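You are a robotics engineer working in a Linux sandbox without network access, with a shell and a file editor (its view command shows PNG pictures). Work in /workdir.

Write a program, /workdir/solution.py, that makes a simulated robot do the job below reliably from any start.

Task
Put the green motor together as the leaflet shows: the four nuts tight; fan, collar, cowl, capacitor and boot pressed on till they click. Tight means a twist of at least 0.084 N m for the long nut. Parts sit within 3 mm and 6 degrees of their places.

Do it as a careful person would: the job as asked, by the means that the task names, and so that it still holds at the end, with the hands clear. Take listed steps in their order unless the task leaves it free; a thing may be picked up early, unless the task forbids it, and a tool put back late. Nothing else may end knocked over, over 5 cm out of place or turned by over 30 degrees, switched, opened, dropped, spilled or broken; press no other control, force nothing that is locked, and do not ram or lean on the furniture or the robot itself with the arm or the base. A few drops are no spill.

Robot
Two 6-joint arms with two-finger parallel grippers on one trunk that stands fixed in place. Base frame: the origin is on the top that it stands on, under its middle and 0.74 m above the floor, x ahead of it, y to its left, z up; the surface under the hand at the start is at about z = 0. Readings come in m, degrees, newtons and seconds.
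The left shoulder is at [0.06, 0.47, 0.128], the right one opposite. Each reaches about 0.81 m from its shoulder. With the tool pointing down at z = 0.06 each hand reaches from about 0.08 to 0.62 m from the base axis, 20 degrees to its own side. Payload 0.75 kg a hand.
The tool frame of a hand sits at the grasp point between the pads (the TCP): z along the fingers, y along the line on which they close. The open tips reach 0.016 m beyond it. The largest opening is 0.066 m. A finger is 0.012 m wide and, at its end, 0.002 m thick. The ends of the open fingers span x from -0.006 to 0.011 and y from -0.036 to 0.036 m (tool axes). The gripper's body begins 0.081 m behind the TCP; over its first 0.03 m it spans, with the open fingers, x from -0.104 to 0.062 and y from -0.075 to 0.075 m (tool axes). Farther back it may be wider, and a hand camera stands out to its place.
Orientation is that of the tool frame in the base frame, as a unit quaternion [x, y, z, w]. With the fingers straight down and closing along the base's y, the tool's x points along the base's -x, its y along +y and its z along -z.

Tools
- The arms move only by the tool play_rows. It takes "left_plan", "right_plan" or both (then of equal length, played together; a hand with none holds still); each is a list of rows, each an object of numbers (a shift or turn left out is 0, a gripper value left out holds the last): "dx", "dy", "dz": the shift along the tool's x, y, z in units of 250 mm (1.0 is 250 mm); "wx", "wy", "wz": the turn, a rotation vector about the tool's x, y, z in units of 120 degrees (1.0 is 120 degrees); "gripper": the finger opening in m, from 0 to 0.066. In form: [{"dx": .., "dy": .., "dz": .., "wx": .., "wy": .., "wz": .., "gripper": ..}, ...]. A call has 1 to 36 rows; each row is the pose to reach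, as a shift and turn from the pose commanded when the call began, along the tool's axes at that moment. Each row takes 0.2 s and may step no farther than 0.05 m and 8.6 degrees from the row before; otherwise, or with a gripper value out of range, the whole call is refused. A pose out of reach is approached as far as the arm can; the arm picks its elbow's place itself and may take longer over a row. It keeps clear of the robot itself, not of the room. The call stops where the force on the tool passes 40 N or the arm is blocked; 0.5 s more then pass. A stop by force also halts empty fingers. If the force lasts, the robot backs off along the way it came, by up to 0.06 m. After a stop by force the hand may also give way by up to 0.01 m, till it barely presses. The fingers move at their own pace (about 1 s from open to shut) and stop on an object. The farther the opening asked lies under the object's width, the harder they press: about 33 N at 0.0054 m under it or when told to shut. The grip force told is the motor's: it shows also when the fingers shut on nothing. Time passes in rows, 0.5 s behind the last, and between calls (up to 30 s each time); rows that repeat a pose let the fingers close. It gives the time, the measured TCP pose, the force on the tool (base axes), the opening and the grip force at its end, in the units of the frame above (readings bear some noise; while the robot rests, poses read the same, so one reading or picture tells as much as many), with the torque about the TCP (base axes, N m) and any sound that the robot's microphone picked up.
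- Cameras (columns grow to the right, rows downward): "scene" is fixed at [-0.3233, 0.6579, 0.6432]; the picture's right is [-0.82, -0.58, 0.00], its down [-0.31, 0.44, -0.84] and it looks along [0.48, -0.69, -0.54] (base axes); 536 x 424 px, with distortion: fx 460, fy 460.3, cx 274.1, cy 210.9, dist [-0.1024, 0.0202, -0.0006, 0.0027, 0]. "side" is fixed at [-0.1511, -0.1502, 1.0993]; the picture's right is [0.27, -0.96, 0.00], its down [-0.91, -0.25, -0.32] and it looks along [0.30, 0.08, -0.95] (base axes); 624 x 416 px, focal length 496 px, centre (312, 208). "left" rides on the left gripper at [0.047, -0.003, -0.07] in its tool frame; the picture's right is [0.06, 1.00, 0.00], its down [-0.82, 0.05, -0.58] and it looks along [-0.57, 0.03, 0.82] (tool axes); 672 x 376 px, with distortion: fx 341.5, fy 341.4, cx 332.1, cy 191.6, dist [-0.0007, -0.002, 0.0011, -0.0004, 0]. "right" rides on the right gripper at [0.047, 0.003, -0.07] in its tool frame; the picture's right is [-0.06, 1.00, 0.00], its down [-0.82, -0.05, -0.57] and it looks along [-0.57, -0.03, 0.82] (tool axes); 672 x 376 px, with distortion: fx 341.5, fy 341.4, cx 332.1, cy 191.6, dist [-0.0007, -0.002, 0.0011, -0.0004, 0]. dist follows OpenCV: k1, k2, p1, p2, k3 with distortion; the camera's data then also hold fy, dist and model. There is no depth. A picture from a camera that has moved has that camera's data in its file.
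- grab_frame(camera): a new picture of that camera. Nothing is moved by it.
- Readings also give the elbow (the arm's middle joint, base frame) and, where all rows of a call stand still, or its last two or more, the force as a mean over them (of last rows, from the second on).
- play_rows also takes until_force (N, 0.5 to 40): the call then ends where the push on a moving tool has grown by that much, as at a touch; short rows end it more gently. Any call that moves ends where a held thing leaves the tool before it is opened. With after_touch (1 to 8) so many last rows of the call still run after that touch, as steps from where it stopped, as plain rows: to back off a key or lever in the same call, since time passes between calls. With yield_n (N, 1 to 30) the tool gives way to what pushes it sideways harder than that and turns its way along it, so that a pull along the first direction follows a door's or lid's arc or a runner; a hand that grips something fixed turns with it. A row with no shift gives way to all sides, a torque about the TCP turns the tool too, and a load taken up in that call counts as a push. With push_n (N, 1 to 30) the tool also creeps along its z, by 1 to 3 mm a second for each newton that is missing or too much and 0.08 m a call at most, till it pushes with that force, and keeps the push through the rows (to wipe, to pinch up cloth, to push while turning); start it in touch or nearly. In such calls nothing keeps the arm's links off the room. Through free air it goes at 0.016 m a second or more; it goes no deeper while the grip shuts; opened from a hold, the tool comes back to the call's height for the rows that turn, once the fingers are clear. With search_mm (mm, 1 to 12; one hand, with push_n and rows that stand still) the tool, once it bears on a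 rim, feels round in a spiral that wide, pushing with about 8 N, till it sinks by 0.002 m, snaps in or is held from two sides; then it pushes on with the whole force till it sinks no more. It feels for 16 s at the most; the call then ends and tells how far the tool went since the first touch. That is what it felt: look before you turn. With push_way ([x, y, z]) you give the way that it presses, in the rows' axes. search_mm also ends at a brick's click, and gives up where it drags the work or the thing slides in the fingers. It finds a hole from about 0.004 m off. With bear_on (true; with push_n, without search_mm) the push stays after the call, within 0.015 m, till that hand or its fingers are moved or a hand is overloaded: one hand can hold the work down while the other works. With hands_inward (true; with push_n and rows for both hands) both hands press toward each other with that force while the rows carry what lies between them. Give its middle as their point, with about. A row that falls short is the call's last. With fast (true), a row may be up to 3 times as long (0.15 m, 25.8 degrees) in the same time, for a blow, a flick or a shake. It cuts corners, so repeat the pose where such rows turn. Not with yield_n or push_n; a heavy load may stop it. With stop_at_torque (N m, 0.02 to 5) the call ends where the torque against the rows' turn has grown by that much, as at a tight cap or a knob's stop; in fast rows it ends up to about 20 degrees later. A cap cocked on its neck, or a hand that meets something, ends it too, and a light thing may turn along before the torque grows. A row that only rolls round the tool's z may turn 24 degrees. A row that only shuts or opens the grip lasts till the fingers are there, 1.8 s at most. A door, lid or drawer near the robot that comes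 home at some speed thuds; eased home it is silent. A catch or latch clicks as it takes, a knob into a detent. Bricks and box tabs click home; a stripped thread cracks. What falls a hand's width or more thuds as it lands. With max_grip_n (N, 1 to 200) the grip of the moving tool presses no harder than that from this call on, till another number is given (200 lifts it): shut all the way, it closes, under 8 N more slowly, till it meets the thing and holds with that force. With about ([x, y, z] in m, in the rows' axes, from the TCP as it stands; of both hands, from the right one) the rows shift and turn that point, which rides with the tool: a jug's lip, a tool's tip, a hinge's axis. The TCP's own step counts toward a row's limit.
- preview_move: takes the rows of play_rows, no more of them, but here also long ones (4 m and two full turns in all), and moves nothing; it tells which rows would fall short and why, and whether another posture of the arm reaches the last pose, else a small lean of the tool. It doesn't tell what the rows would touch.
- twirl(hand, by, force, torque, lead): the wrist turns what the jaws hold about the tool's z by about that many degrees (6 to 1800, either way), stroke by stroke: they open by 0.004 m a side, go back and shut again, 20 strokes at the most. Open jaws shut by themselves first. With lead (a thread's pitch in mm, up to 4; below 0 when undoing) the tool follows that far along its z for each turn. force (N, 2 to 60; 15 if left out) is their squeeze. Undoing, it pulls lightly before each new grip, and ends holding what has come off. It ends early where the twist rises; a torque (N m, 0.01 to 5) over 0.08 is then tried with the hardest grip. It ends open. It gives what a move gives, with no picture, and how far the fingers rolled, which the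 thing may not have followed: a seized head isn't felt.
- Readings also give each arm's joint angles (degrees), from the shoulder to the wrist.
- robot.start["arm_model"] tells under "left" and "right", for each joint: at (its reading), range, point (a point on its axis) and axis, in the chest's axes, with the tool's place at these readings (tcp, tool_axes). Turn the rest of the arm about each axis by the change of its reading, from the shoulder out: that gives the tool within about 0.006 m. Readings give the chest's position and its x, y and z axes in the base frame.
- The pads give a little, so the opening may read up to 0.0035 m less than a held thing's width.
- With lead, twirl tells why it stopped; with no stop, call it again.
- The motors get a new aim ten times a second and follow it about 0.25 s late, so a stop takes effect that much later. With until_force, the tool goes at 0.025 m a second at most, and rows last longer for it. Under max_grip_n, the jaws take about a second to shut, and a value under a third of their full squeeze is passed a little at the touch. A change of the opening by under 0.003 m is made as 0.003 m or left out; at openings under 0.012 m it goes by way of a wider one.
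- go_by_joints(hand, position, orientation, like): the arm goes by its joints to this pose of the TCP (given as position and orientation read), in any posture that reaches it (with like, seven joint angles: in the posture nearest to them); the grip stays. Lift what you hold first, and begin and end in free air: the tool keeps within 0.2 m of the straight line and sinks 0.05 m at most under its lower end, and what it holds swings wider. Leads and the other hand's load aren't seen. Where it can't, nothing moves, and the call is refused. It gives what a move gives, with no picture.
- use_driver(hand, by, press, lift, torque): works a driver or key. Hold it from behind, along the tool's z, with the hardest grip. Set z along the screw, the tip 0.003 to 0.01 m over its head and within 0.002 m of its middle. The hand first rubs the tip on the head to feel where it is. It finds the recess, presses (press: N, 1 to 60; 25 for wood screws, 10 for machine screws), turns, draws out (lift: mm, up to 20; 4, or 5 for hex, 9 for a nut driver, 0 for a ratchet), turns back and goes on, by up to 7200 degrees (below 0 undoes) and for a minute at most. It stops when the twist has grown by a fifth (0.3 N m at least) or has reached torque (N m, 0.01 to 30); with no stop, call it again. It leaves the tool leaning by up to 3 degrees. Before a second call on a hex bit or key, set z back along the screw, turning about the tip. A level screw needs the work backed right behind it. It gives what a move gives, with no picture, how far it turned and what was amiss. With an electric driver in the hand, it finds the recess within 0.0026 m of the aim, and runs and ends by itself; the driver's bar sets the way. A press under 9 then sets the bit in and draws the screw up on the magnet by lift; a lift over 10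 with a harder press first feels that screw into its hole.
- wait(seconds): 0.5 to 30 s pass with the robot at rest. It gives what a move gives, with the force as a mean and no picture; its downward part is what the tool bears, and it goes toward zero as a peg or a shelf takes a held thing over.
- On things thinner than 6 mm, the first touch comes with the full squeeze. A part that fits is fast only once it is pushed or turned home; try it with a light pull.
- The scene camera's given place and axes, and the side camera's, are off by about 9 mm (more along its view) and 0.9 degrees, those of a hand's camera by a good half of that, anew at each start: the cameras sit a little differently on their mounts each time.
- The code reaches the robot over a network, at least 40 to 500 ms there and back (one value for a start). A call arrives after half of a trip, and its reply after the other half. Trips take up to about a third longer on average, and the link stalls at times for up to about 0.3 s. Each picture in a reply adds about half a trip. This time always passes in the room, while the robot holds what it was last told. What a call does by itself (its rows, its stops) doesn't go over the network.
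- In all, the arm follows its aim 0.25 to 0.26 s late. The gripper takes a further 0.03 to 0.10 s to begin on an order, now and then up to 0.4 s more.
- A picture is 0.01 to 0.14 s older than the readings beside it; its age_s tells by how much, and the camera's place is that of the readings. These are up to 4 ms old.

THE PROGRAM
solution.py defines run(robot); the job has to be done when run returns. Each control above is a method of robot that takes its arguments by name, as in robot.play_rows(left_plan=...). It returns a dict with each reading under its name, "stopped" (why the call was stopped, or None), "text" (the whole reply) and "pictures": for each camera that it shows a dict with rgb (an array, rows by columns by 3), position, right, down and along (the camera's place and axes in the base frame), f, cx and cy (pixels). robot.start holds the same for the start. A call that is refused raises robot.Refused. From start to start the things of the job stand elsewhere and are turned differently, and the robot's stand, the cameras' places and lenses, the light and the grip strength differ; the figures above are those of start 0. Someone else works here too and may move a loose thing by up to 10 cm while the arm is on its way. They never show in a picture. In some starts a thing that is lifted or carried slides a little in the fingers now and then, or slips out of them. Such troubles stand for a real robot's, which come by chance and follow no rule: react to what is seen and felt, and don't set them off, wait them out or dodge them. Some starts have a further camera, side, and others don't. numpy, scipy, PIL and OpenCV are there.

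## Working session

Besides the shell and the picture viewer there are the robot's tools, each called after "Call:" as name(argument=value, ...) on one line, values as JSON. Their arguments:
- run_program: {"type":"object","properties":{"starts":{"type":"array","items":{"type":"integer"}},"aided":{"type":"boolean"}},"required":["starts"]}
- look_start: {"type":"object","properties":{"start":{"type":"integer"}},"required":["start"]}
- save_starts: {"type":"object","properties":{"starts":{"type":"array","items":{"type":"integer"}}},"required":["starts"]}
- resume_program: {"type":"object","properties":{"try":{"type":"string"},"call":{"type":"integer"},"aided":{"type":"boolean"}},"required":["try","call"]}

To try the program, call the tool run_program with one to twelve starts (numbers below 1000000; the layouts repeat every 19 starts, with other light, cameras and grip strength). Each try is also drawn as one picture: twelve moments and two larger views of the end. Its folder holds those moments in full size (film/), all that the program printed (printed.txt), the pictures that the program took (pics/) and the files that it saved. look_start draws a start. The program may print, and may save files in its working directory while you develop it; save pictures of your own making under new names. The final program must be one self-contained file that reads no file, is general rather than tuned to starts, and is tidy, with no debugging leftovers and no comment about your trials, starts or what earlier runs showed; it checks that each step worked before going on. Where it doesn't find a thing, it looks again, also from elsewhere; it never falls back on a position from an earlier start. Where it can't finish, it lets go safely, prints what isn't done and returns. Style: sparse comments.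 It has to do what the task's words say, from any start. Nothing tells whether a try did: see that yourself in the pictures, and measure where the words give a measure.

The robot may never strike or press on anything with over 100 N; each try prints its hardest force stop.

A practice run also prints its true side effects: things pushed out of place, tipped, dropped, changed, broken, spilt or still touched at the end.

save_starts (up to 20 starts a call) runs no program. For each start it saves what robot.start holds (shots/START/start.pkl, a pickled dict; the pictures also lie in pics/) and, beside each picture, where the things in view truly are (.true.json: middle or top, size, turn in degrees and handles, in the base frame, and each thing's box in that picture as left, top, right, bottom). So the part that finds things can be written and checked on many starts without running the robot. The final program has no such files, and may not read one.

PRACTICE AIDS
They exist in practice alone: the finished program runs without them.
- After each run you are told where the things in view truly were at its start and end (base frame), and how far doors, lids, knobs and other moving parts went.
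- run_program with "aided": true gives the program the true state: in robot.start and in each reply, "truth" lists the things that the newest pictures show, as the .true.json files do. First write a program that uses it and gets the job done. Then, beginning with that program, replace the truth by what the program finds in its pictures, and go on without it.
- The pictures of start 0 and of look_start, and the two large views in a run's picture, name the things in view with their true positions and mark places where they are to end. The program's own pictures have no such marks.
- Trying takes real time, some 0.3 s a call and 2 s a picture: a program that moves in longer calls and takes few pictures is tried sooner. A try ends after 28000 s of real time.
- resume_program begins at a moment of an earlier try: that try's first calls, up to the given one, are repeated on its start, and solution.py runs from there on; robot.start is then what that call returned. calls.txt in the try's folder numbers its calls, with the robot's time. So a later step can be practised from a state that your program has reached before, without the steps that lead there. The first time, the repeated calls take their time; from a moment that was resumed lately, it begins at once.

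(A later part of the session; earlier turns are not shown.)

```bash
cd /workdir; cat src/f_arm.py src/g_scene.py; cat dev/load.py dev/ed.py
```

```text
# ---------------------------------------------------------------- moving

PLAY = np.array([0.3, 0.3, 0.4, 0.2, 0.22, 0.29])
PLAY_UNDER_LOAD = np.array([0, 0.04, 0, 0, 0, 0])
SAG = np.array([0, 0.15, 0.12, 0.4, 0.4, 0])
SAG_AT_REST = np.array([0, -0.3, 0, 0, 0, 0])
OPEN = 66.0
LEAST_ELBOW = 27.0


class Arm(Linkage):
    """Drives an arm to true poses, allowing for the sag and the friction of its joints."""

    def __init__(self, robot, side, estimate):
        super().__init__(side, robot.start, estimate)
        self.robot = robot
        self.command = None
        self.way = np.ones(6)
        self.bias = {-1: np.zeros(6), 1: np.zeros(6)}
        self.held = self.grip = None
        self.reply = robot.start

    def take(self, reply):
        self.reply = reply
        self.read(reply)
        return reply

    def lag(self, q, way):
        moments = self.chain.moments(q, self.load)
        return (SAG_AT_REST + SAG * moments - way * (PLAY + PLAY_UNDER_LOAD * np.abs(moments))
                + np.where(way > 0, self.bias[1], self.bias[-1]))

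    def reach(self, tool):
        """The joints for a pose, or None if they would be out of range."""
        q = self.chain.joints(tool)
        return q if (np.abs(q - LIMITS.mean(1)) < np.ptp(LIMITS, axis=1) / 2 - 6).all() and q[2] > LEAST_ELBOW else None

    def sync(self):
        """Gives the arm a known command near where it stands."""
        q = self.q - self.lag(self.q, np.zeros(6))
        q[2] = max(q[2], 16)
        tool = self.chain.tool(q)
        try:
            self.take(self.robot.go_by_joints(hand=self.side, position=(tool[:3, 3] / 1000).tolist(),
                                              orientation=Rotation.from_matrix(tool[:3, :3]).as_quat().tolist()))
            self.command = q
        except self.robot.Refused:
            self.command = self.q - self.lag(self.q, np.zeros(6))

    def rows(self, commands, grip=None):
        start, rows = self.chain.tool(self.command), []
        for q in commands:
            step = step_between(start, self.chain.tool(q)) / np.repeat([250, 120], 3)
            rows.append(dict(zip(("dx", "dy", "dz", "wx", "wy", "wz"), map(float, step))))
            if grip is not None:
                rows[-1]["gripper"] = float(np.clip(grip, 0, OPEN)) / 1000
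        return rows

    def send(self, commands, grip=None, **options):
        """Plays joint commands; tells whether the arm went through all of them."""
        for first in range(0, len(commands), 36):
            batch = commands[first:first + 36]
            reply = self.take(self.robot.play_rows(**{self.side + "_plan": self.rows(batch, grip)}, **options))
            self.command = batch[-1].copy()
            if reply["stopped"] or any("out of reach" in key for key in reply):
                note("stopped", self.side, reply["stopped"], [reply[k] for k in reply if "out of reach" in k])  # dev
                self.command = self.q.copy()
                return False
        return True

    def follow(self, path, grip=None, free=True, **options):
        """Goes through true joint angles. In free air it learns how far the joints trail."""
        here, command, commands = self.q.copy(), self.command.copy(), []
        moved = np.zeros(6, bool)
        for joints in path:
            goal = joints - self.deviation(joints - self.errors[:6])
            going = np.abs(goal - here) > 0.06
            self.way = np.where(going, np.sign(goal - here), self.way)
            command = np.where(going, goal - self.lag(goal, self.way), command)
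            command[2] = max(command[2], 14)
            here, moved = np.where(going, goal, here), moved | going
            commands.append(command)
        done = self.send(commands, grip, **options)
        if done and free:
            error = np.clip(self.q - here, -0.6, 0.6) * moved
            for way in (-1, 1):
                self.bias[way] += error * np.where(self.way == way, 0.7, 0.25)
        return done

    def line(self, goal, step=8.0, start=None):
        """Joints along a straight line to a pose."""
        start = self.tool if start is None else start
        move = step_between(start, goal)
        count = int(max(norm(move[:3]) / step, norm(move[3:]) / 5)) + 1
        return [self.chain.joints(nudged(start, move * k / count)) for k in range(1, count + 1)]

    def glide(self, goal, step=8.0, **options):
        return self.follow(self.line(goal, step), **options)

    def settle(self, goal, point, within=0.5, height=1.0, tries=5):
        """Corrects till a point that rides with the tool lies where it would at the goal."""
        wanted = carry(goal, point)
        for attempt in range(tries + 1):
            tool, joints = self.tool, self.joints
            miss = wanted - carry(tool, point)
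            twist = turn_of(goal[:3, :3] @ tool[:3, :3].T)
            note("settle", attempt, miss, twist)  # dev
            if norm(miss[:2]) < within and abs(miss[2]) < height and norm(twist) < 1.0:
                return True
            if attempt < tries:
                slopes = self.chain.jacobian(joints)
                slopes[:3] += np.radians(np.cross(slopes[3:].T, tool[:3, :3] @ point)).T
                scale = 1 / np.array([0.15, 0.15, 0.4 * height, 0.4, 0.4, 0.3])
                best = None
                for use in ((5,), (3, 5), (4, 5), (3, 4, 5), (0, 3, 4, 5), (1, 2, 3, 4, 5), range(6)):
                    change = np.zeros(6)
                    change[list(use)] = np.linalg.lstsq(scale[:, None] * slopes[:, use], scale * np.r_[miss, twist],
                                                        rcond=1e-3)[0]
                    jitter = 0.07 * scale[:, None] * slopes[:, use]
                    cost = (jitter ** 2).sum() + ((scale * (slopes @ change - np.r_[miss, twist])) ** 2).sum()
                    best = min(best or (np.inf,), (cost, tuple(change)))
                self.follow([joints + best[1]])
        return False

    def open_to(self, width):
        self.send([self.command], grip=width)

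    def picture(self):
        view = View(self.robot.grab_frame(camera=self.side)["pictures"][self.side])
        view.arm = self
        self.aim(view)
        return view

    def aim(self, view):
        view.camera = self.camera
        view.screens = [(fingers(round(self.width)), inverse(self.mount))]
        if self.held:
            view.screens.append((self.held.kind.solids, inverse(self.mount) @ self.grip))

    def paced(self, path, speed=28.0):
        """Picks rows along a fine path so that the arm starts and stops gently."""
        tools = [self.chain.tool(q) for q in path]
        steps = [step_between(a, b) for a, b in zip(tools, tools[1:])]
        gone = np.r_[0, np.cumsum([max(norm(s[:3]) / speed, norm(s[3:]) / 6.5, 1e-6) for s in steps])]
        count = int(gone[-1]) + 3
        rate = np.minimum(np.minimum(np.arange(1, count + 1), np.arange(count, 0, -1)) / 3, 1)
        marks = np.cumsum(rate) / rate.sum() * gone[-1]
        return list(np.array([np.interp(marks, gone, column) for column in np.array(path).T]).T)


class Room:
    """What the hands must keep clear of, as points with a margin each."""
    FIXED = np.vstack([cloud(MAST, 10)] + [cloud(PEDESTAL, 14) + (60, y, 0) for y in (-470, 470)])

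    def __init__(self, world, skip=()):
        things = [t for t in world.present() if t not in skip]
        groups = [(self.FIXED, 4.0)] + [(carry(t.pose, t.kind.cloud), 15.0 if t.kind is LEAFLET else 0.0) for t in things]
        self.points = np.vstack([points for points, _ in groups])
        self.margins = np.concatenate([np.full(len(points), margin) for points, margin in groups])

    def clearance(self, tool, width, load=None, most=30.0):
        """The least gap round the hand; load is the kind and the in-hand pose of what it carries."""
        local = carry(inverse(tool), self.points)
        near = (np.abs(local - (-20, 0, -50)) < (135, 125, 220)).all(1)
        local, margins, gap = local[near], self.margins[near], most
        for block in fingers(round(width)) + BODY:
            close = ((local > block.corners.min(0) - most - 15) & (local < block.corners.max(0) + most + 15)).all(1)
            if close.any():
                gap = min(gap, (block.distance(local[close]) - margins[close]).min())
        gap = min(gap, 3 * carry(tool, np.vstack([block.corners for block in BODY]))[:, 2].min())
        if load and len(local):
            kind, grip = load
            own = carry(inverse(grip), local)
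            outside = np.maximum(norm(own[:, :2], axis=1) - kind.radius, np.abs(own[:, 2] - kind.height / 2) - kind.height / 2)
            gap = min(gap, (outside - margins).min())
        return gap

    def route(self, arm, goal, width):
        """Stretches of joint angles that lead to a pose without touching anything, or None."""
        load = arm.held and (arm.held.kind, arm.grip)
        ends = [arm.tool, goal]
        slack = [self.clearance(tool, width, load) for tool in ends]

        def safe(q):
            tool = arm.chain.tool(q)
            need = min([18.0] + [gap - 1.5 + 0.15 * norm((tool - end)[:3, 3]) for gap, end in zip(slack, ends)])
            lowest = carry(tool @ arm.grip, arm.held.kind.cloud)[:, 2].min() if load else carry(tool, (0, 0, TIP))[2]
            floor = min([20.0] + [carry(end, (0, 0, TIP))[2] - 12 for end in ends] * (not load) + [-1.0] * bool(load))
            return lowest > floor and q[2] > 13 and self.clearance(tool, width, load) > need

        def raised(tool, level, inward):
            way = unit((arm.chain.shoulder - tool[:3, 3]) * [1, 1, 0])
            tool = shifted(tool, max(level - tool[2, 3], 0) * UP + inward * way)
            while arm.chain.joints(tool)[2] < LEAST_ELBOW - 2:
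                tool = shifted(tool, 5 * way)
            return tool

        lowest = min(end[2, 3] for end in ends)
        options = [(level, a, b) for level in lowest + np.array([0, 30, 60, 90, 120, 150, 190, 230, 270]) if level < 380
                   for a in (0, 70) for b in (0, 70, 140)]
        for level, a, b in sorted(options, key=lambda o: o[0] + 0.6 * (o[1] + o[2])):
            first, second = raised(ends[0], level, a), raised(goal, level, b)
            qa, qb = arm.chain.joints(first), arm.chain.joints(second)
            across = list(np.linspace(qa, qb, int(np.abs(qb - qa).max() / 1.5) + 2))
            stretches = [[arm.joints] + arm.line(first, 10), across, [qb] + arm.line(goal, 10, second)]
            path = [q for stretch in stretches for q in stretch]
            if all(safe(path[i]) for i in np.argsort(np.arange(len(path)) * 0.618 % 1)):
                return [stretch for stretch in stretches if np.abs(stretch[-1] - stretch[0]).max() > 0.3]
        return None


# ---------------------------------------------------------------- looking about

PARTS = {SHIELD: 1, COWL: 1, FAN: 1, BOOT: 1, CAPACITOR: 1, SLINGER: 1, BEARING: 1, SEAL: 1, COLLAR: 1, SPACER: 1, NUT: 4}


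def pointing(yaw, tilt):
    """Tool axes with the camera's view along yaw and the fingers tilted that way."""
    return rz(yaw) @ ry(-tilt) @ DOWN


class Bench:
    """Both arms and what they know of the bench."""

    def __init__(self, robot):
        self.robot = robot
        self.world = World()
        self.arms = [Arm(robot, side, self.world.filter) for side in SIDES]
        self.left, self.right = self.arms
        self.housing = self.cup = None

    def outward(self, arm, point):
        return heading(point[:2] - arm.chain.shoulder[:2])

    def station(self, arm, bearing, radius, level, tilt=0.0, roll=0.0):
        """A pose by its bearing from the shoulder, counted from straight ahead toward the other arm."""
        yaw = bearing * arm.chain.sign
        return pose(arm.chain.shoulder * [1, 1, 0] + around(radius, yaw, level), pointing(yaw + roll, tilt))

    def park(self, arm):
        home = self.station(arm, 35, 230, 280)
        if norm((arm.tool - home)[:3, 3]) > 30:
            self.travel(arm, home)

    def travel(self, arm, goal, grip=None, skip=()):
        """Takes a hand to a pose round whatever is in the way."""
        other = self.arms[arm is self.left]
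        if norm((other.tool - goal)[:3, 3]) < 380 and not other.held:
            self.park(other)
        stretches = Room(self.world, skip).route(arm, goal, max(arm.width, grip or 0))
        if stretches is None:
            raise Trouble("no free way for the %s hand" % arm.side)
        rows = [row for stretch in stretches for row in arm.paced(stretch, 20 if arm.load > 0.3 else 28)]
        if not arm.follow(rows or [arm.chain.joints(goal)], grip):
            arm.sync()
            raise Trouble("the %s hand was stopped on its way" % arm.side)

    def look(self, arm, discover=True):
        """Takes a picture and brings everything in it up to date."""
        world, view = self.world, arm.picture()
        view.clutter = world.shapes(view, world.present())
        view.fits = {}
        distance = lambda thing: norm(thing.middle - view.camera[:3, 3])
        for thing in sorted(world.present(), key=lambda t: distance(t) / t.kind.size):
            kind, middle = thing.kind, carry(inverse(view.camera), thing.middle)
            size = kind.size * view.focal[0] / distance(thing)
            if kind is LEAFLET or middle[2] < 20 or size < 9 or not view.inside(view.project(middle), -size):
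                continue
            fit = world.match(view, thing)
            good = fit.count > 20 and fit.share > 0.25 and fit.score > 0.55
            if good and (thing.state != "loose" or fit.paint > 0.25) and world.accept(view, thing, fit):
                view.fits[thing], thing.missed = fit, False
            elif thing.state == "loose" and fit.share > 0.8 and size > 13:
                thing.missed = True
            note_fit(view, thing, fit)  # dev
        if discover and self.housing:
            self.find_more(view)
        note_view(self, view)  # dev
        return view

    def find_more(self, view):
        world = self.world
        if not world.of(BLOCK):
            for fit in world.discover(view, BLOCK)[:1]:
                block = world.add(BLOCK, upright(view.camera @ fit.place), "fixed")
                world.accept(view, block, fit)
                world.add(ROTOR, shifted(block.pose, 8 * UP), spread=variances(2, 2, 0.3, 1, 1, 0.1))
        for kind, count in PARTS.items():
            if sum(not t.missed for t in world.of(kind)) < count:
                for fit in world.discover(view, kind):
                    self.enter(view, kind, fit)

    def enter(self, view, kind, fit):
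        """Books a fit as a part that was missed or not yet known."""
        world, place = self.world, upright(view.camera @ fit.place)
        gap = lambda thing: norm((thing.pose - place)[:2, 3])
        if any(gap(t) < 0.8 * (kind.radius + t.kind.radius) for t in world.present() if not t.missed and t.kind in PARTS):
            return
        known = world.of(kind)
        thing = min((t for t in known if t.missed), key=gap, default=None)
        if len(known) < PARTS[kind] and not (thing and gap(thing) < 20):
            thing = world.add(kind, place)
        elif thing:
            thing.pose, thing.state, thing.missed = place, "loose", False
            world.filter.reset(thing, STANDING)
        else:
            return
        note("found", kind.name, place[:2, 3], round(fit.score, 2), round(fit.paint, 2))  # dev
        if world.accept(view, thing, fit):
            view.fits[thing] = fit

    def calibrate(self, arm):
        """Learns the errors of an arm from its fingers and from views of the housing."""
        world, views, mounted = self.world, [], 0
        for bearing, radius, level in ((77, 300, 270), (60, 300, 290), (92, 300, 290), (75, 220, 330), (75, 370, 290)):
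            self.travel(arm, self.station(arm, bearing, radius, level, 5), OPEN)
            view = arm.picture()
            if not mounted:
                arm.mount = inverse(arm.chain.tool(arm.q)) @ view.told
                mounted += world.calibrate_mount(view)
                arm.aim(view)
            fit = next((f for f in world.discover(view, HOUSING) if f.score > 0.66), None) if not self.housing else None
            if fit:
                self.housing = world.add(HOUSING, upright(view.camera @ fit.place), "fixed",
                                         variances(30, 30, 0.1, 0.05, 0.05, 10))
            elif self.housing:
                fit = max((world.match(view, self.housing, variances([spread] * 3, [spread / 10] * 3))
                           for spread in (0, 3, 8)), key=lambda f: f.score)
            note("first look", arm.side, mounted, fit and fit.score)  # dev
            if mounted and fit and fit.score > 0.66 and world.accept(view, self.housing, fit):
                break
        else:
            raise Trouble("the housing was not found")
        centre = self.housing.pose[:3, 3]
        yaw = self.outward(arm, centre)
        for back, level, roll, tilt in ((75, 225, 0, 0), (45, 215, 45, 10), (45, 215, -45, 10), (125, 220, 0, 20)):
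            self.travel(arm, pose(centre - around(back, yaw + roll) + level * UP, pointing(yaw + roll, tilt)))
            views.append(self.look(arm, discover=False))
        return views

    def find_cup(self, views):
        spots = [self.housing.pose @ pose(around(CUP_RADIUS, angle)) for angle in range(0, 360, 90)]
        merits = np.zeros(4)
        for view in views:
            for i, spot in enumerate(spots):
                place = inverse(view.camera) @ spot
                fit = locate(view, CUP, place, variances(0.7, 0.7, 0.7, 0.3, 0.3, 0.3), self.world.in_front(view, CUP, place))
                merits[i] += fit.count * (fit.score - 0.5)
        note("cup", merits)  # dev
        if merits.max() < 10:
            raise Trouble("the capacitor's cup was not found")
        self.cup = self.world.add(CUP, spots[merits.argmax()], "fixed")
        self.world.filter.reset(self.cup, variances(0.4, 0.4, 0.3, 0.05, 0.05, 0.05), self.housing)

    def find_leaflet(self, views):
        """Places the leaflet where its border has paper inside and something darker outside."""
        share = np.linspace(-1, 1, 9)
        border = np.array([(210 * s, 0) for s in share[1:-1]] * 2 + [(210 * w, 130 + 110 * s) for w in (-1, 1) for s in share])
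        inward = np.array([(0, 1)] * 14 + [(1, 0)] * 9 + [(-1, 0)] * 9)
        board = np.array([UP * 0 + (0, 1, 0), unit((135, 0, 265))])

        def merit(poses, depth):
            total = np.zeros(len(poses))
            for view in views:
                light, free = view.tones[2] * (view.tones[1] < 0.3), np.float32(~view.cover(view.screens, 4))
                values = []
                for way in (1, -1):
                    own = (border + way * depth * inward) @ board
                    flat = (own[:, 0] + 1j * own[:, 1]) * np.exp(1j * np.radians(poses[:, 2:])) + poses[:, :1] + 1j * poses[:, 1:2]
                    seen = carry(inverse(view.camera), np.dstack([flat.real, flat.imag, own[:, 2] + 0 * flat.real]))
                    pixels = np.where(seen[..., 2:] > 30, view.project(seen), -9).astype(np.float32)
                    values.append([cv2.remap(np.float32(layer), pixels, None, cv2.INTER_NEAREST)
                                   for layer in (ramp(light, 1.1, 1.3), free)])
                (inner, a), (outer, b) = values
                total += ((inner - outer) * a * b).sum(1)
            return total

        poses = np.mgrid[220:520:10.0, -220:221:12.0, -24:25:4.0].reshape(3, -1).T
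        best = poses[merit(poses, 11).argmax()]
        poses = best + np.mgrid[-16:17:2.0, -18:19:3.0, -5:5.1:1.0].reshape(3, -1).T
        merits = merit(poses, 4)
        x, y, yaw = poses[merits.argmax()]
        note("leaflet", x, y, yaw, merits.max())  # dev
        if merits.max() > 10:
            self.world.add(LEAFLET, pose((x, y, 0), rz(yaw)), "fixed")

    def survey(self):
        for arm in self.arms:
            arm.sync()
        for arm in self.arms:
            home = arm.chain.joints(self.station(arm, 35, 230, 280))
            arm.follow(arm.paced(np.linspace(arm.joints, home, 30)), OPEN)
        views = []
        for arm in (self.right, self.left):
            near = self.calibrate(arm)
            if not self.cup:
                self.find_cup(near)
            for bearing, radius, tilt in ((100, 330, -8), (105, 200, -12), (65, 290, -8), (45, 200, -10), (80, 130, -15)):
                self.travel(arm, self.station(arm, bearing, radius, 240, tilt))
                near.append(self.look(arm, discover=False))
                near[-1].q = arm.q.copy()
            views += near
            self.park(arm)
        self.find_leaflet(views)
        for view in views[::-1]:
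            view.clutter = self.world.shapes(view, self.world.present())
            self.find_in_old(view)


def upright(place, level=0.0):
    return pose((*place[:2, 3], level), rz(heading(place[:, 0])))
import glob,os,pickle,json,sys,time
_src=''.join(open(f).read() for f in sorted(glob.glob('/workdir/src/[a-y]_*.py'))); open('/tmp/_all.py','w').write(_src)
exec(compile(_src,'/tmp/_all.py','exec'))
np.set_printoptions(precision=2, suppress=True, linewidth=200)
def draw(view,items,sc=3,pad=20,gamma=0.75,box=None):
    "items: (solids, place in camera frame[, others]) or Fit"
    P=[]
    for f in items:
        if isinstance(f,Fit):
            if f.count>=10: P+=[(p,(0,255,0) if h else (0,0,255)) for p,h in zip(view.project(carry(f.place,f.points)),f.hits)]
        else: P+=[(p,(0,255,255)) for p in view.trace(*f)[1]]
    A=np.array([p for p,_ in P]) if P else np.array([[0,0],[671,375]])
    lo=np.maximum(A.min(0)-pad,0).astype(int); hi=np.minimum(A.max(0)+pad,view.size).astype(int)
    if box is not None: lo,hi=np.array(box[:2]),np.array(box[2:])
    if sc>20: sc=sc/(hi-lo).max()
    im=(255*(view.rgb[lo[1]:hi[1],lo[0]:hi[0],::-1]/255.)**gamma).astype(np.uint8); im=cv2.resize(im,None,fx=sc,fy=sc,interpolation=cv2.INTER_CUBIC)
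    for p,c in P: cv2.circle(im,tuple(int(v) for v in ((p-lo+0.5)*sc-0.5)*16),16 if sc>1.5 else 8,c,-1,cv2.LINE_AA,4)
    return im[::-1,::-1].copy()
FULL=(0,0,672,376)
def tile(ims,cols,out='/workdir/v/a.png',labels=None):
    h=max(i.shape[0] for i in ims); w=max(i.shape[1] for i in ims)
    ims=[cv2.copyMakeBorder(i,0,h-i.shape[0],0,w-i.shape[1],0) for i in ims]
    for i,l in zip(ims,labels or []): cv2.putText(i,str(l),(3,13),0,0.45,(0,0,0),3); cv2.putText(i,str(l),(3,13),0,0.45,(0,255,255),1)
    while len(ims)%cols: ims.append(np.zeros_like(ims[0]))
    cv2.imwrite(out,np.vstack([np.hstack(ims[i:i+cols]) for i in range(0,len(ims),cols)]))
def oldviews(run):
    log=pickle.load(open(f'/workdir/runs/{run}/log.pkl','rb')); out={}; last=None
    for e in log:
        if e[0]=='play': last=e[-1]
        if e[0]=='snap':
            v=View(e[3]['pictures'][e[1]]); v.side=e[1]; v.d=last; v.width=1000*last[e[1]+'_grip_width']; v.truth=e[3].get('truth'); out[e[2]]=v
    return out
KINDS={'cleaned rotor':ROTOR,'white grease slinger':SLINGER,'sealed motor bearing':BEARING,'green end shield':SHIELD,'black dust seal':SEAL,'brass spacer':SPACER,'long nut':NUT,'yellow cooling fan':FAN,'red fan collar':COLLAR,'black fan cowl':COWL,'white motor capacitor':CAPACITOR,'blue capacitor boot':BOOT}
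def truths(st):
    out=[]
    for f in glob.glob(f'/workdir/shots/{st%19}/pics/*.true.json'):
        for t in json.load(open(f))['things']:
            if not any(t['name']==u['name'] and t['centre']==u['centre'] for u in out): out.append(t)
    return out
def tpose(t): return pose([1000*t['centre'][0],1000*t['centre'][1],1000*t['foot_top_z'][0]],rz(t['yaw']))
def sub(f,a,b,n=1):
    f='/workdir/src/'+f if '/' not in f else f
    s=open(f).read(); assert a in s,(f,a); assert n==0 or s.count(a)==1,('many',f,a); open(f,'w').write(s.replace(a,b))
def between(f,a,b,new):
    f='/workdir/src/'+f if '/' not in f else f
    s=open(f).read(); i=s.index(a); j=len(s) if b is None else s.index(b,i+1); open(f,'w').write(s[:i]+new+s[j:])
```

View /workdir/start0/pics/000_scene.png

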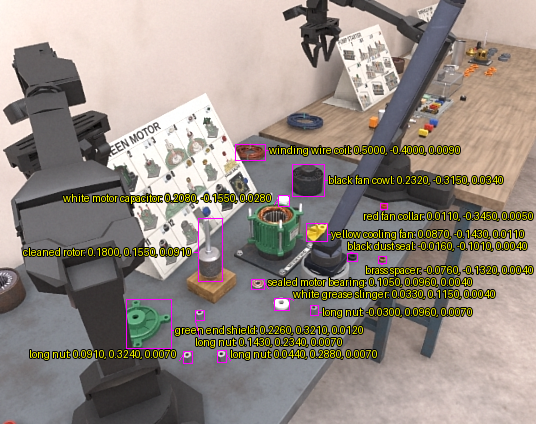

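```bash
cd /workdir; ls runs runs/004_start0 runs/005_start0 v | head -150; cat dev/s5.py; cat solution.py; python - <<'E'
import json,glob
for t in json.load(open('shots/0/pics/000_side.true.json'))['things']: print(t)
E
```

```text
runs:
002_start1
003_start0
004_start0
005_start0
005_start14
005_start2
005_start7
006_start0
006_start14

runs/004_start0:
L_H0.png
L_H1.png
L_H2.png
L_H3.png
L_H4.png
L_H5.png
L_bear0.png
L_nut0.png
L_nut1.png
L_rotor0.png
L_rotor1.png
L_rotor2.png
L_shield0.png
L_shield1.png
L_shield2.png
L_sling0.png
L_sling1.png
L_sling2.png
R_H0.png
R_H1.png
R_H2.png
R_H3.png
R_H4.png
R_H5.png
R_H6.png
R_H7.png
R_boot0.png
R_cap0.png
R_cap1.png
R_collar0.png
R_cowl0.png
R_cowl1.png
R_cowl2.png
R_fan0.png
R_fan1.png
R_fan2.png
R_seal0.png
R_spacer0.png
calls.txt
film
film.png
log.pkl
pics
printed.txt
solution.py

runs/005_start0:
calls.txt
film
film.png
left_h0.png
left_h1.png
left_h2.png
left_h3.png
left_s0.png
left_s1.png
left_s2.png
left_s3.png
left_s4.png
log.pkl
pics
printed.txt
right_h0.png
right_h1.png
right_h2.png
right_h3.png
right_s0.png
right_s1.png
right_s2.png
right_s3.png
right_s4.png
solution.py

v:
a.png
b.png
c.png
scene0.png
scene1.png
scene2.png
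side0.png
side1.png
side2.png
exec(open('/workdir/dev/load.py').read())
PARTS=[SHIELD,COWL,FAN,BOOT,CAPACITOR,SLINGER,BEARING,SEAL,COLLAR,SPACER,NUT]
def prep(W,a,v):
    v.arm=a; v.camera=a.camera; v.screens=[(fingers(a.width),inverse(a.mount))]; v.clutter=W.shapes(v,W.present())
for st in (0,2,7):
  V=oldviews(f'005_start{st}'); d=pickle.load(open(f'shots/{st}/start.pkl','rb')); T=truths(st)
  for s in SIDES:
    for n in ('h0','h3','h1','h2'):
        W=World(); a=Linkage(s,d,W.filter); v=V[f'{s}_{n}']; a.read(v.d); v.arm=a; a.mount=inverse(a.chain.tool(a.q))@v.told; t0=time.time()
        ok=W.calibrate_mount(v); prep(W,a,v); C=W.candidates(v,HOUSING); o=''
        for c in C[:1]:
            f=W.examine(v,HOUSING,c); p=v.camera@f.place; o+=f' {c} {f.score:.2f} p{f.paint:.2f} sh{f.share:.2f} yaw {heading(p[:,0]):.0f} lean {lean_of(p):.1f}'
        print(st,s,n,ok,a.mount[:3,3],len(C),o,f'{time.time()-t0:.1f}s')
import numpy as np, cv2, pickle, os, sys, time
from scipy.spatial.transform import Rotation as Rot
np.set_printoptions(precision=4, suppress=True, linewidth=160)
DOWN=np.array([[-1.,0,0],[0,1,0],[0,0,-1]])
def Rz(a): return Rot.from_euler('z',a,degrees=True).as_matrix()
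def Ry(a): return Rot.from_euler('y',a,degrees=True).as_matrix()
def Rx(a): return Rot.from_euler('x',a,degrees=True).as_matrix()
LOG=[]
class Arm:
    def __init__(s,robot,side):
        s.r=robot; s.side=side; s.take(robot.start); s.cp=s.p.copy(); s.cR=s.R.copy()
    def take(s,d):
        s.d=d
        s.p=np.array(d[s.side+'_position']); s.R=Rot.from_quat(d[s.side+'_orientation']).as_matrix()
        s.F=np.array(d[s.side+'_contact_force']); s.w=d[s.side+'_grip_width']; s.q=np.array(d[s.side+'_joint angles'])
    def rows(s,poses,grip=None):
        out=[]
        for p,R in poses:
            t=s.cR.T@(p-s.cp)/0.25; w=np.degrees(Rot.from_matrix(s.cR.T@R).as_rotvec())/120
            row=dict(zip(('dx','dy','dz','wx','wy','wz'),map(float,[*t,*w])))
            if grip is not None: row['gripper']=grip
            out.append(row)
        return out
    def play(s,poses,grip=None,**kw):
        d=s.r.play_rows(**{s.side+'_plan':s.rows(poses,grip)},**kw)
        s.take(d); s.cp,s.cR=poses[-1][0].copy(),poses[-1][1].copy()
        LOG.append(('play',s.side,s.cp,s.cR,grip,kw,{k:v for k,v in d.items() if k!='pictures'}))
        return d
    def go(s,p,R=None,grip=None,step=0.04,hold=1,**kw):
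        p=np.array(p,float); R=s.cR if R is None else R
        rv=Rot.from_matrix(s.cR.T@R).as_rotvec()
        n=int(max(1,np.ceil(np.linalg.norm(p-s.cp)/step),np.ceil(np.degrees(np.linalg.norm(rv))/8)))
        poses=[(s.cp+(p-s.cp)*k/n, s.cR@Rot.from_rotvec(rv*k/n).as_matrix()) for k in range(1,n+1)]+[(p,R)]*hold
        while poses:
            d=s.play(poses[:36],grip,**kw); poses=poses[36:]
            if d['stopped']: print('stopped',d['stopped']); break
        return d
    def err(s): return (s.p-s.cp)*1000, np.degrees(Rot.from_matrix(s.R@s.cR.T).as_rotvec())
def snap(robot,cam,name):
    d=robot.grab_frame(camera=cam)
    pic=d['pictures'][cam]
    cv2.imwrite(name+'.png',pic['rgb'][:,:,::-1])
    LOG.append(('snap',cam,name,d))
    return d
def dump(): pickle.dump(LOG,open('log.pkl','wb'))
E0=np.array([[0.,0,1],[0,1,0],[-1,0,0]])
LIM=np.array([[-175,175],[-104,70],[2,178],[-175,175],[-105,126],[-175,175.]])
def shoulder(side): return np.array([0.06,0.47 if side=='left' else -0.47,0.128])
def fk(side,q,L=0.1997):
    m=-1 if side=='left' else 1
    A=Rz(m*q[0]); p=shoulder(side)+A@Ry(q[1])@[0.05955,0,0.3]
    A=A@Ry(q[1]+q[2]-90); p=p+A@[0.3,0,0]
    A=A@Rx(m*q[3])@Ry(q[4])@Rx(m*q[5]); p=p+A@[L,0,0]
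    return p,A@E0
def ik(side,p,R,L=0.1997):
    m=-1 if side=='left' else 1
    w=p-R[:,2]*L-shoulder(side)
    a0=np.degrees(np.arctan2(w[1],w[0])); r=np.hypot(w[0],w[1]); D=np.linalg.norm(w); U=np.hypot(0.05955,0.3)
    if D>U+0.3+0.002: return None
    D=min(D,U+0.3-1e-6)
    el=np.degrees(np.arctan2(w[2],r)); a=np.degrees(np.arccos((U*U+D*D-0.09)/(2*U*D))); b=np.degrees(np.arccos((0.09+D*D-U*U)/(0.6*D)))
    q1=90-(el+a)-np.degrees(np.arctan2(0.05955,0.3)); q2=-(el-b)-q1+90
    M=(Rz(a0)@Ry(q1+q2-90)).T@R@E0.T
    e=Rot.from_matrix(M).as_euler('XYX',degrees=True)
    return np.array([m*a0,q1,q2,m*e[0],e[1],m*e[2]])
def q6(q): return np.delete(np.array(q,float),2)
def ok(side,p,R):
    q=ik(side,np.array(p,float),R)
    return q is not None and np.all(q>LIM[:,0]+2) and np.all(q<LIM[:,1]-2) and q[2]>16
def radial(side,p): 
    v=np.array(p)[:2]-shoulder(side)[:2]; return np.degrees(np.arctan2(v[1],v[0]))
def orient(side,p,roll=0,tilt=0,lean=0):
    a=radial(side,p); return Rz(a)@Ry(-tilt)@Rx(lean)@Rz(roll)@DOWN
def jgo(A,p,R,grip=None,hold=2):
    qa=ik(A.side,A.cp,A.cR); qb=ik(A.side,np.array(p,float),R)
    assert ok(A.side,p,R),(p,qb)
    n=1
    while True:
        ps=[fk(A.side,qa+(qb-qa)*k/n) for k in range(n+1)]
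        if all(np.linalg.norm(a[0]-b[0])<0.04 and Rot.from_matrix(a[1].T@b[1]).magnitude()<np.radians(8.2) for a,b in zip(ps,ps[1:])): break
        n+=1
    ps=ps[1:]+[ps[-1]]*hold
    while ps:
        d=A.play(ps[:36],grip); ps=ps[36:]
        if d['stopped']: print('stopped',d['stopped'])
        for k in d:
            if 'reach' in k: print(k,d[k])
def polar(side,az,r,z):
    a=np.radians(-az if side=='left' else az); return shoulder(side)*[1,1,0]+[r*np.cos(a),r*np.sin(a),z]
def run(robot):
    A={s:Arm(robot,s) for s in ('left','right')}
    rng=np.random.default_rng(0); out=[]
    for s in A:
        p=A[s].p+[0,0,0.002]; R=A[s].R
        d=robot.go_by_joints(hand=s,position=p.tolist(),orientation=Rot.from_matrix(R).as_quat().tolist()); A[s].take(d); A[s].cp,A[s].cR=p,R
    for s,az,r,z in (('left',75,0.47,0.22),('right',75,0.25,0.12)):
        p=polar(s,az,r,0.25); jgo(A[s],p,orient(s,p)); p=polar(s,az,r,z); jgo(A[s],p,orient(s,p))
    q={s:ik(s,A[s].cp,A[s].cR) for s in A}; q0={s:q[s].copy() for s in A}
    def rec(d,tag):
        for s in A:
            A[s].take(d); out.append((s,tag,d['clock'],q[s].copy(),ik(s,A[s].p,A[s].R),q6(A[s].q),A[s].F,np.array(d[s+'_torque'])))
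    def play(seq,tag):
        d=robot.play_rows(**{s+'_plan':A[s].rows([fk(s,q0[s]+x) for x in seq]) for s in A})
        for s in A: q[s]=q0[s]+seq[-1]; A[s].cp,A[s].cR=fk(s,q[s])
        rec(d,tag)
    sg=np.array([1,1,-1,1,1,1.])
    for x in list(np.arange(0,1.6,0.25))+list(np.arange(1.25,-1.3,-0.25))+[-1,-0.75,-0.5,-0.25,0]:
        play([sg*x],'ramp')
    rec(robot.wait(seconds=1),'wait'); rec(robot.wait(seconds=3),'wait')
    for k in range(8):
        play([sg*2*(-1)**k],'step'); 
        if k<4: rec(robot.wait(seconds=0.5),'wait')
    for k in range(8):
        a=(-1)**k
        play([sg*a*x for x in (1.2,1.2,-0.9,-0.9,0.7,0.7,-0.5,-0.5,0.35,0.35,-0.2,-0.2,0)],'dither')
    for k in range(6):
        a=(-1)**k
        play([sg*a*x for x in np.linspace(3,0,7)],'slow')
    pickle.dump(out,open('out.pkl','wb'))
{'name': 'cleaned rotor', 'centre': [0.18, 0.155, 0.091], 'size': [0.045, 0.045, 0.165], 'yaw': -90.0, 'tilt': 0, 'foot_top_z': [0.008, 0.173], 'box': [209, 165, 233, 198]}
{'name': 'white grease slinger', 'centre': [0.033, 0.115, 0.004], 'size': [0.03, 0.03, 0.008], 'yaw': -114.0, 'tilt': 0, 'foot_top_z': [0.0, 0.008], 'box': [215, 252, 229, 266]}
{'name': 'sealed motor bearing', 'centre': [0.105, 0.096, 0.004], 'size': [0.026, 0.026, 0.008], 'yaw': -101.0, 'tilt': 0, 'foot_top_z': [0.0, 0.008], 'box': [234, 226, 246, 237]}
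{'name': 'green end shield', 'centre': [0.226, 0.321, 0.012], 'size': [0.095, 0.095, 0.024], 'yaw': -85.0, 'tilt': 0, 'foot_top_z': [0.0, 0.024], 'box': [142, 140, 191, 182]}
{'name': 'black dust seal', 'centre': [-0.016, -0.101, 0.004], 'size': [0.02, 0.02, 0.008], 'yaw': -105.0, 'tilt': 0, 'foot_top_z': [0.0, 0.008], 'box': [304, 301, 313, 310]}
{'name': 'brass spacer', 'centre': [-0.076, -0.132, 0.004], 'size': [0.016, 0.016, 0.008], 'yaw': -65.0, 'tilt': 0, 'foot_top_z': [0.0, 0.008]}
{'name': 'long nut', 'centre': [0.143, 0.234, 0.007], 'size': [0.013, 0.015, 0.014], 'yaw': -99.0, 'tilt': 0, 'foot_top_z': [0.0, 0.014], 'box': [185, 197, 192, 205]}
{'name': 'long nut', 'centre': [0.044, 0.288, 0.007], 'size': [0.013, 0.015, 0.014], 'yaw': -93.0, 'tilt': 0, 'foot_top_z': [0.0, 0.014], 'box': [148, 231, 156, 238]}
{'name': 'long nut', 'centre': [-0.03, 0.096, 0.007], 'size': [0.013, 0.015, 0.014], 'yaw': -67.0, 'tilt': 0, 'foot_top_z': [0.0, 0.014]}
{'name': 'long nut', 'centre': [0.091, 0.324, 0.007], 'size': [0.013, 0.015, 0.014], 'yaw': -66.0, 'tilt': 0, 'foot_top_z': [0.0, 0.014], 'box': [141, 208, 148, 215]}
{'name': 'yellow cooling fan', 'centre': [0.087, -0.143, 0.011], 'size': [0.074, 0.074, 0.022], 'yaw': -81.0, 'tilt': 0, 'foot_top_z': [0.0, 0.022], 'box': [322, 250, 355, 283]}
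{'name': 'red fan collar', 'centre': [0.011, -0.345, 0.005], 'size': [0.017, 0.017, 0.009], 'yaw': -126.0, 'tilt': 0, 'foot_top_z': [0.0, 0.009], 'box': [416, 320, 424, 328]}
{'name': 'black fan cowl', 'centre': [0.232, -0.315, 0.034], 'size': [0.088, 0.088, 0.068], 'yaw': -112.0, 'tilt': 0, 'foot_top_z': [0.0, 0.069], 'box': [407, 201, 451, 245]}
{'name': 'white motor capacitor', 'centre': [0.208, -0.155, 0.028], 'size': [0.03, 0.03, 0.056], 'yaw': -60.0, 'tilt': 0, 'foot_top_z': [0.0, 0.056], 'box': [350, 205, 365, 224]}
{'name': 'blue capacitor boot', 'centre': [0.083, -0.271, 0.008], 'size': [0.036, 0.036, 0.015], 'yaw': -61.0, 'tilt': 0, 'foot_top_z': [0.0, 0.015], 'box': [385, 274, 402, 291]}
{'name': 'winding wire coil', 'centre': [0.5, -0.4, 0.009], 'size': [0.11, 0.105, 0.018], 'yaw': -70.0, 'tilt': 0, 'foot_top_z': [0.0, 0.018], 'box': [460, 113, 504, 153]}
```

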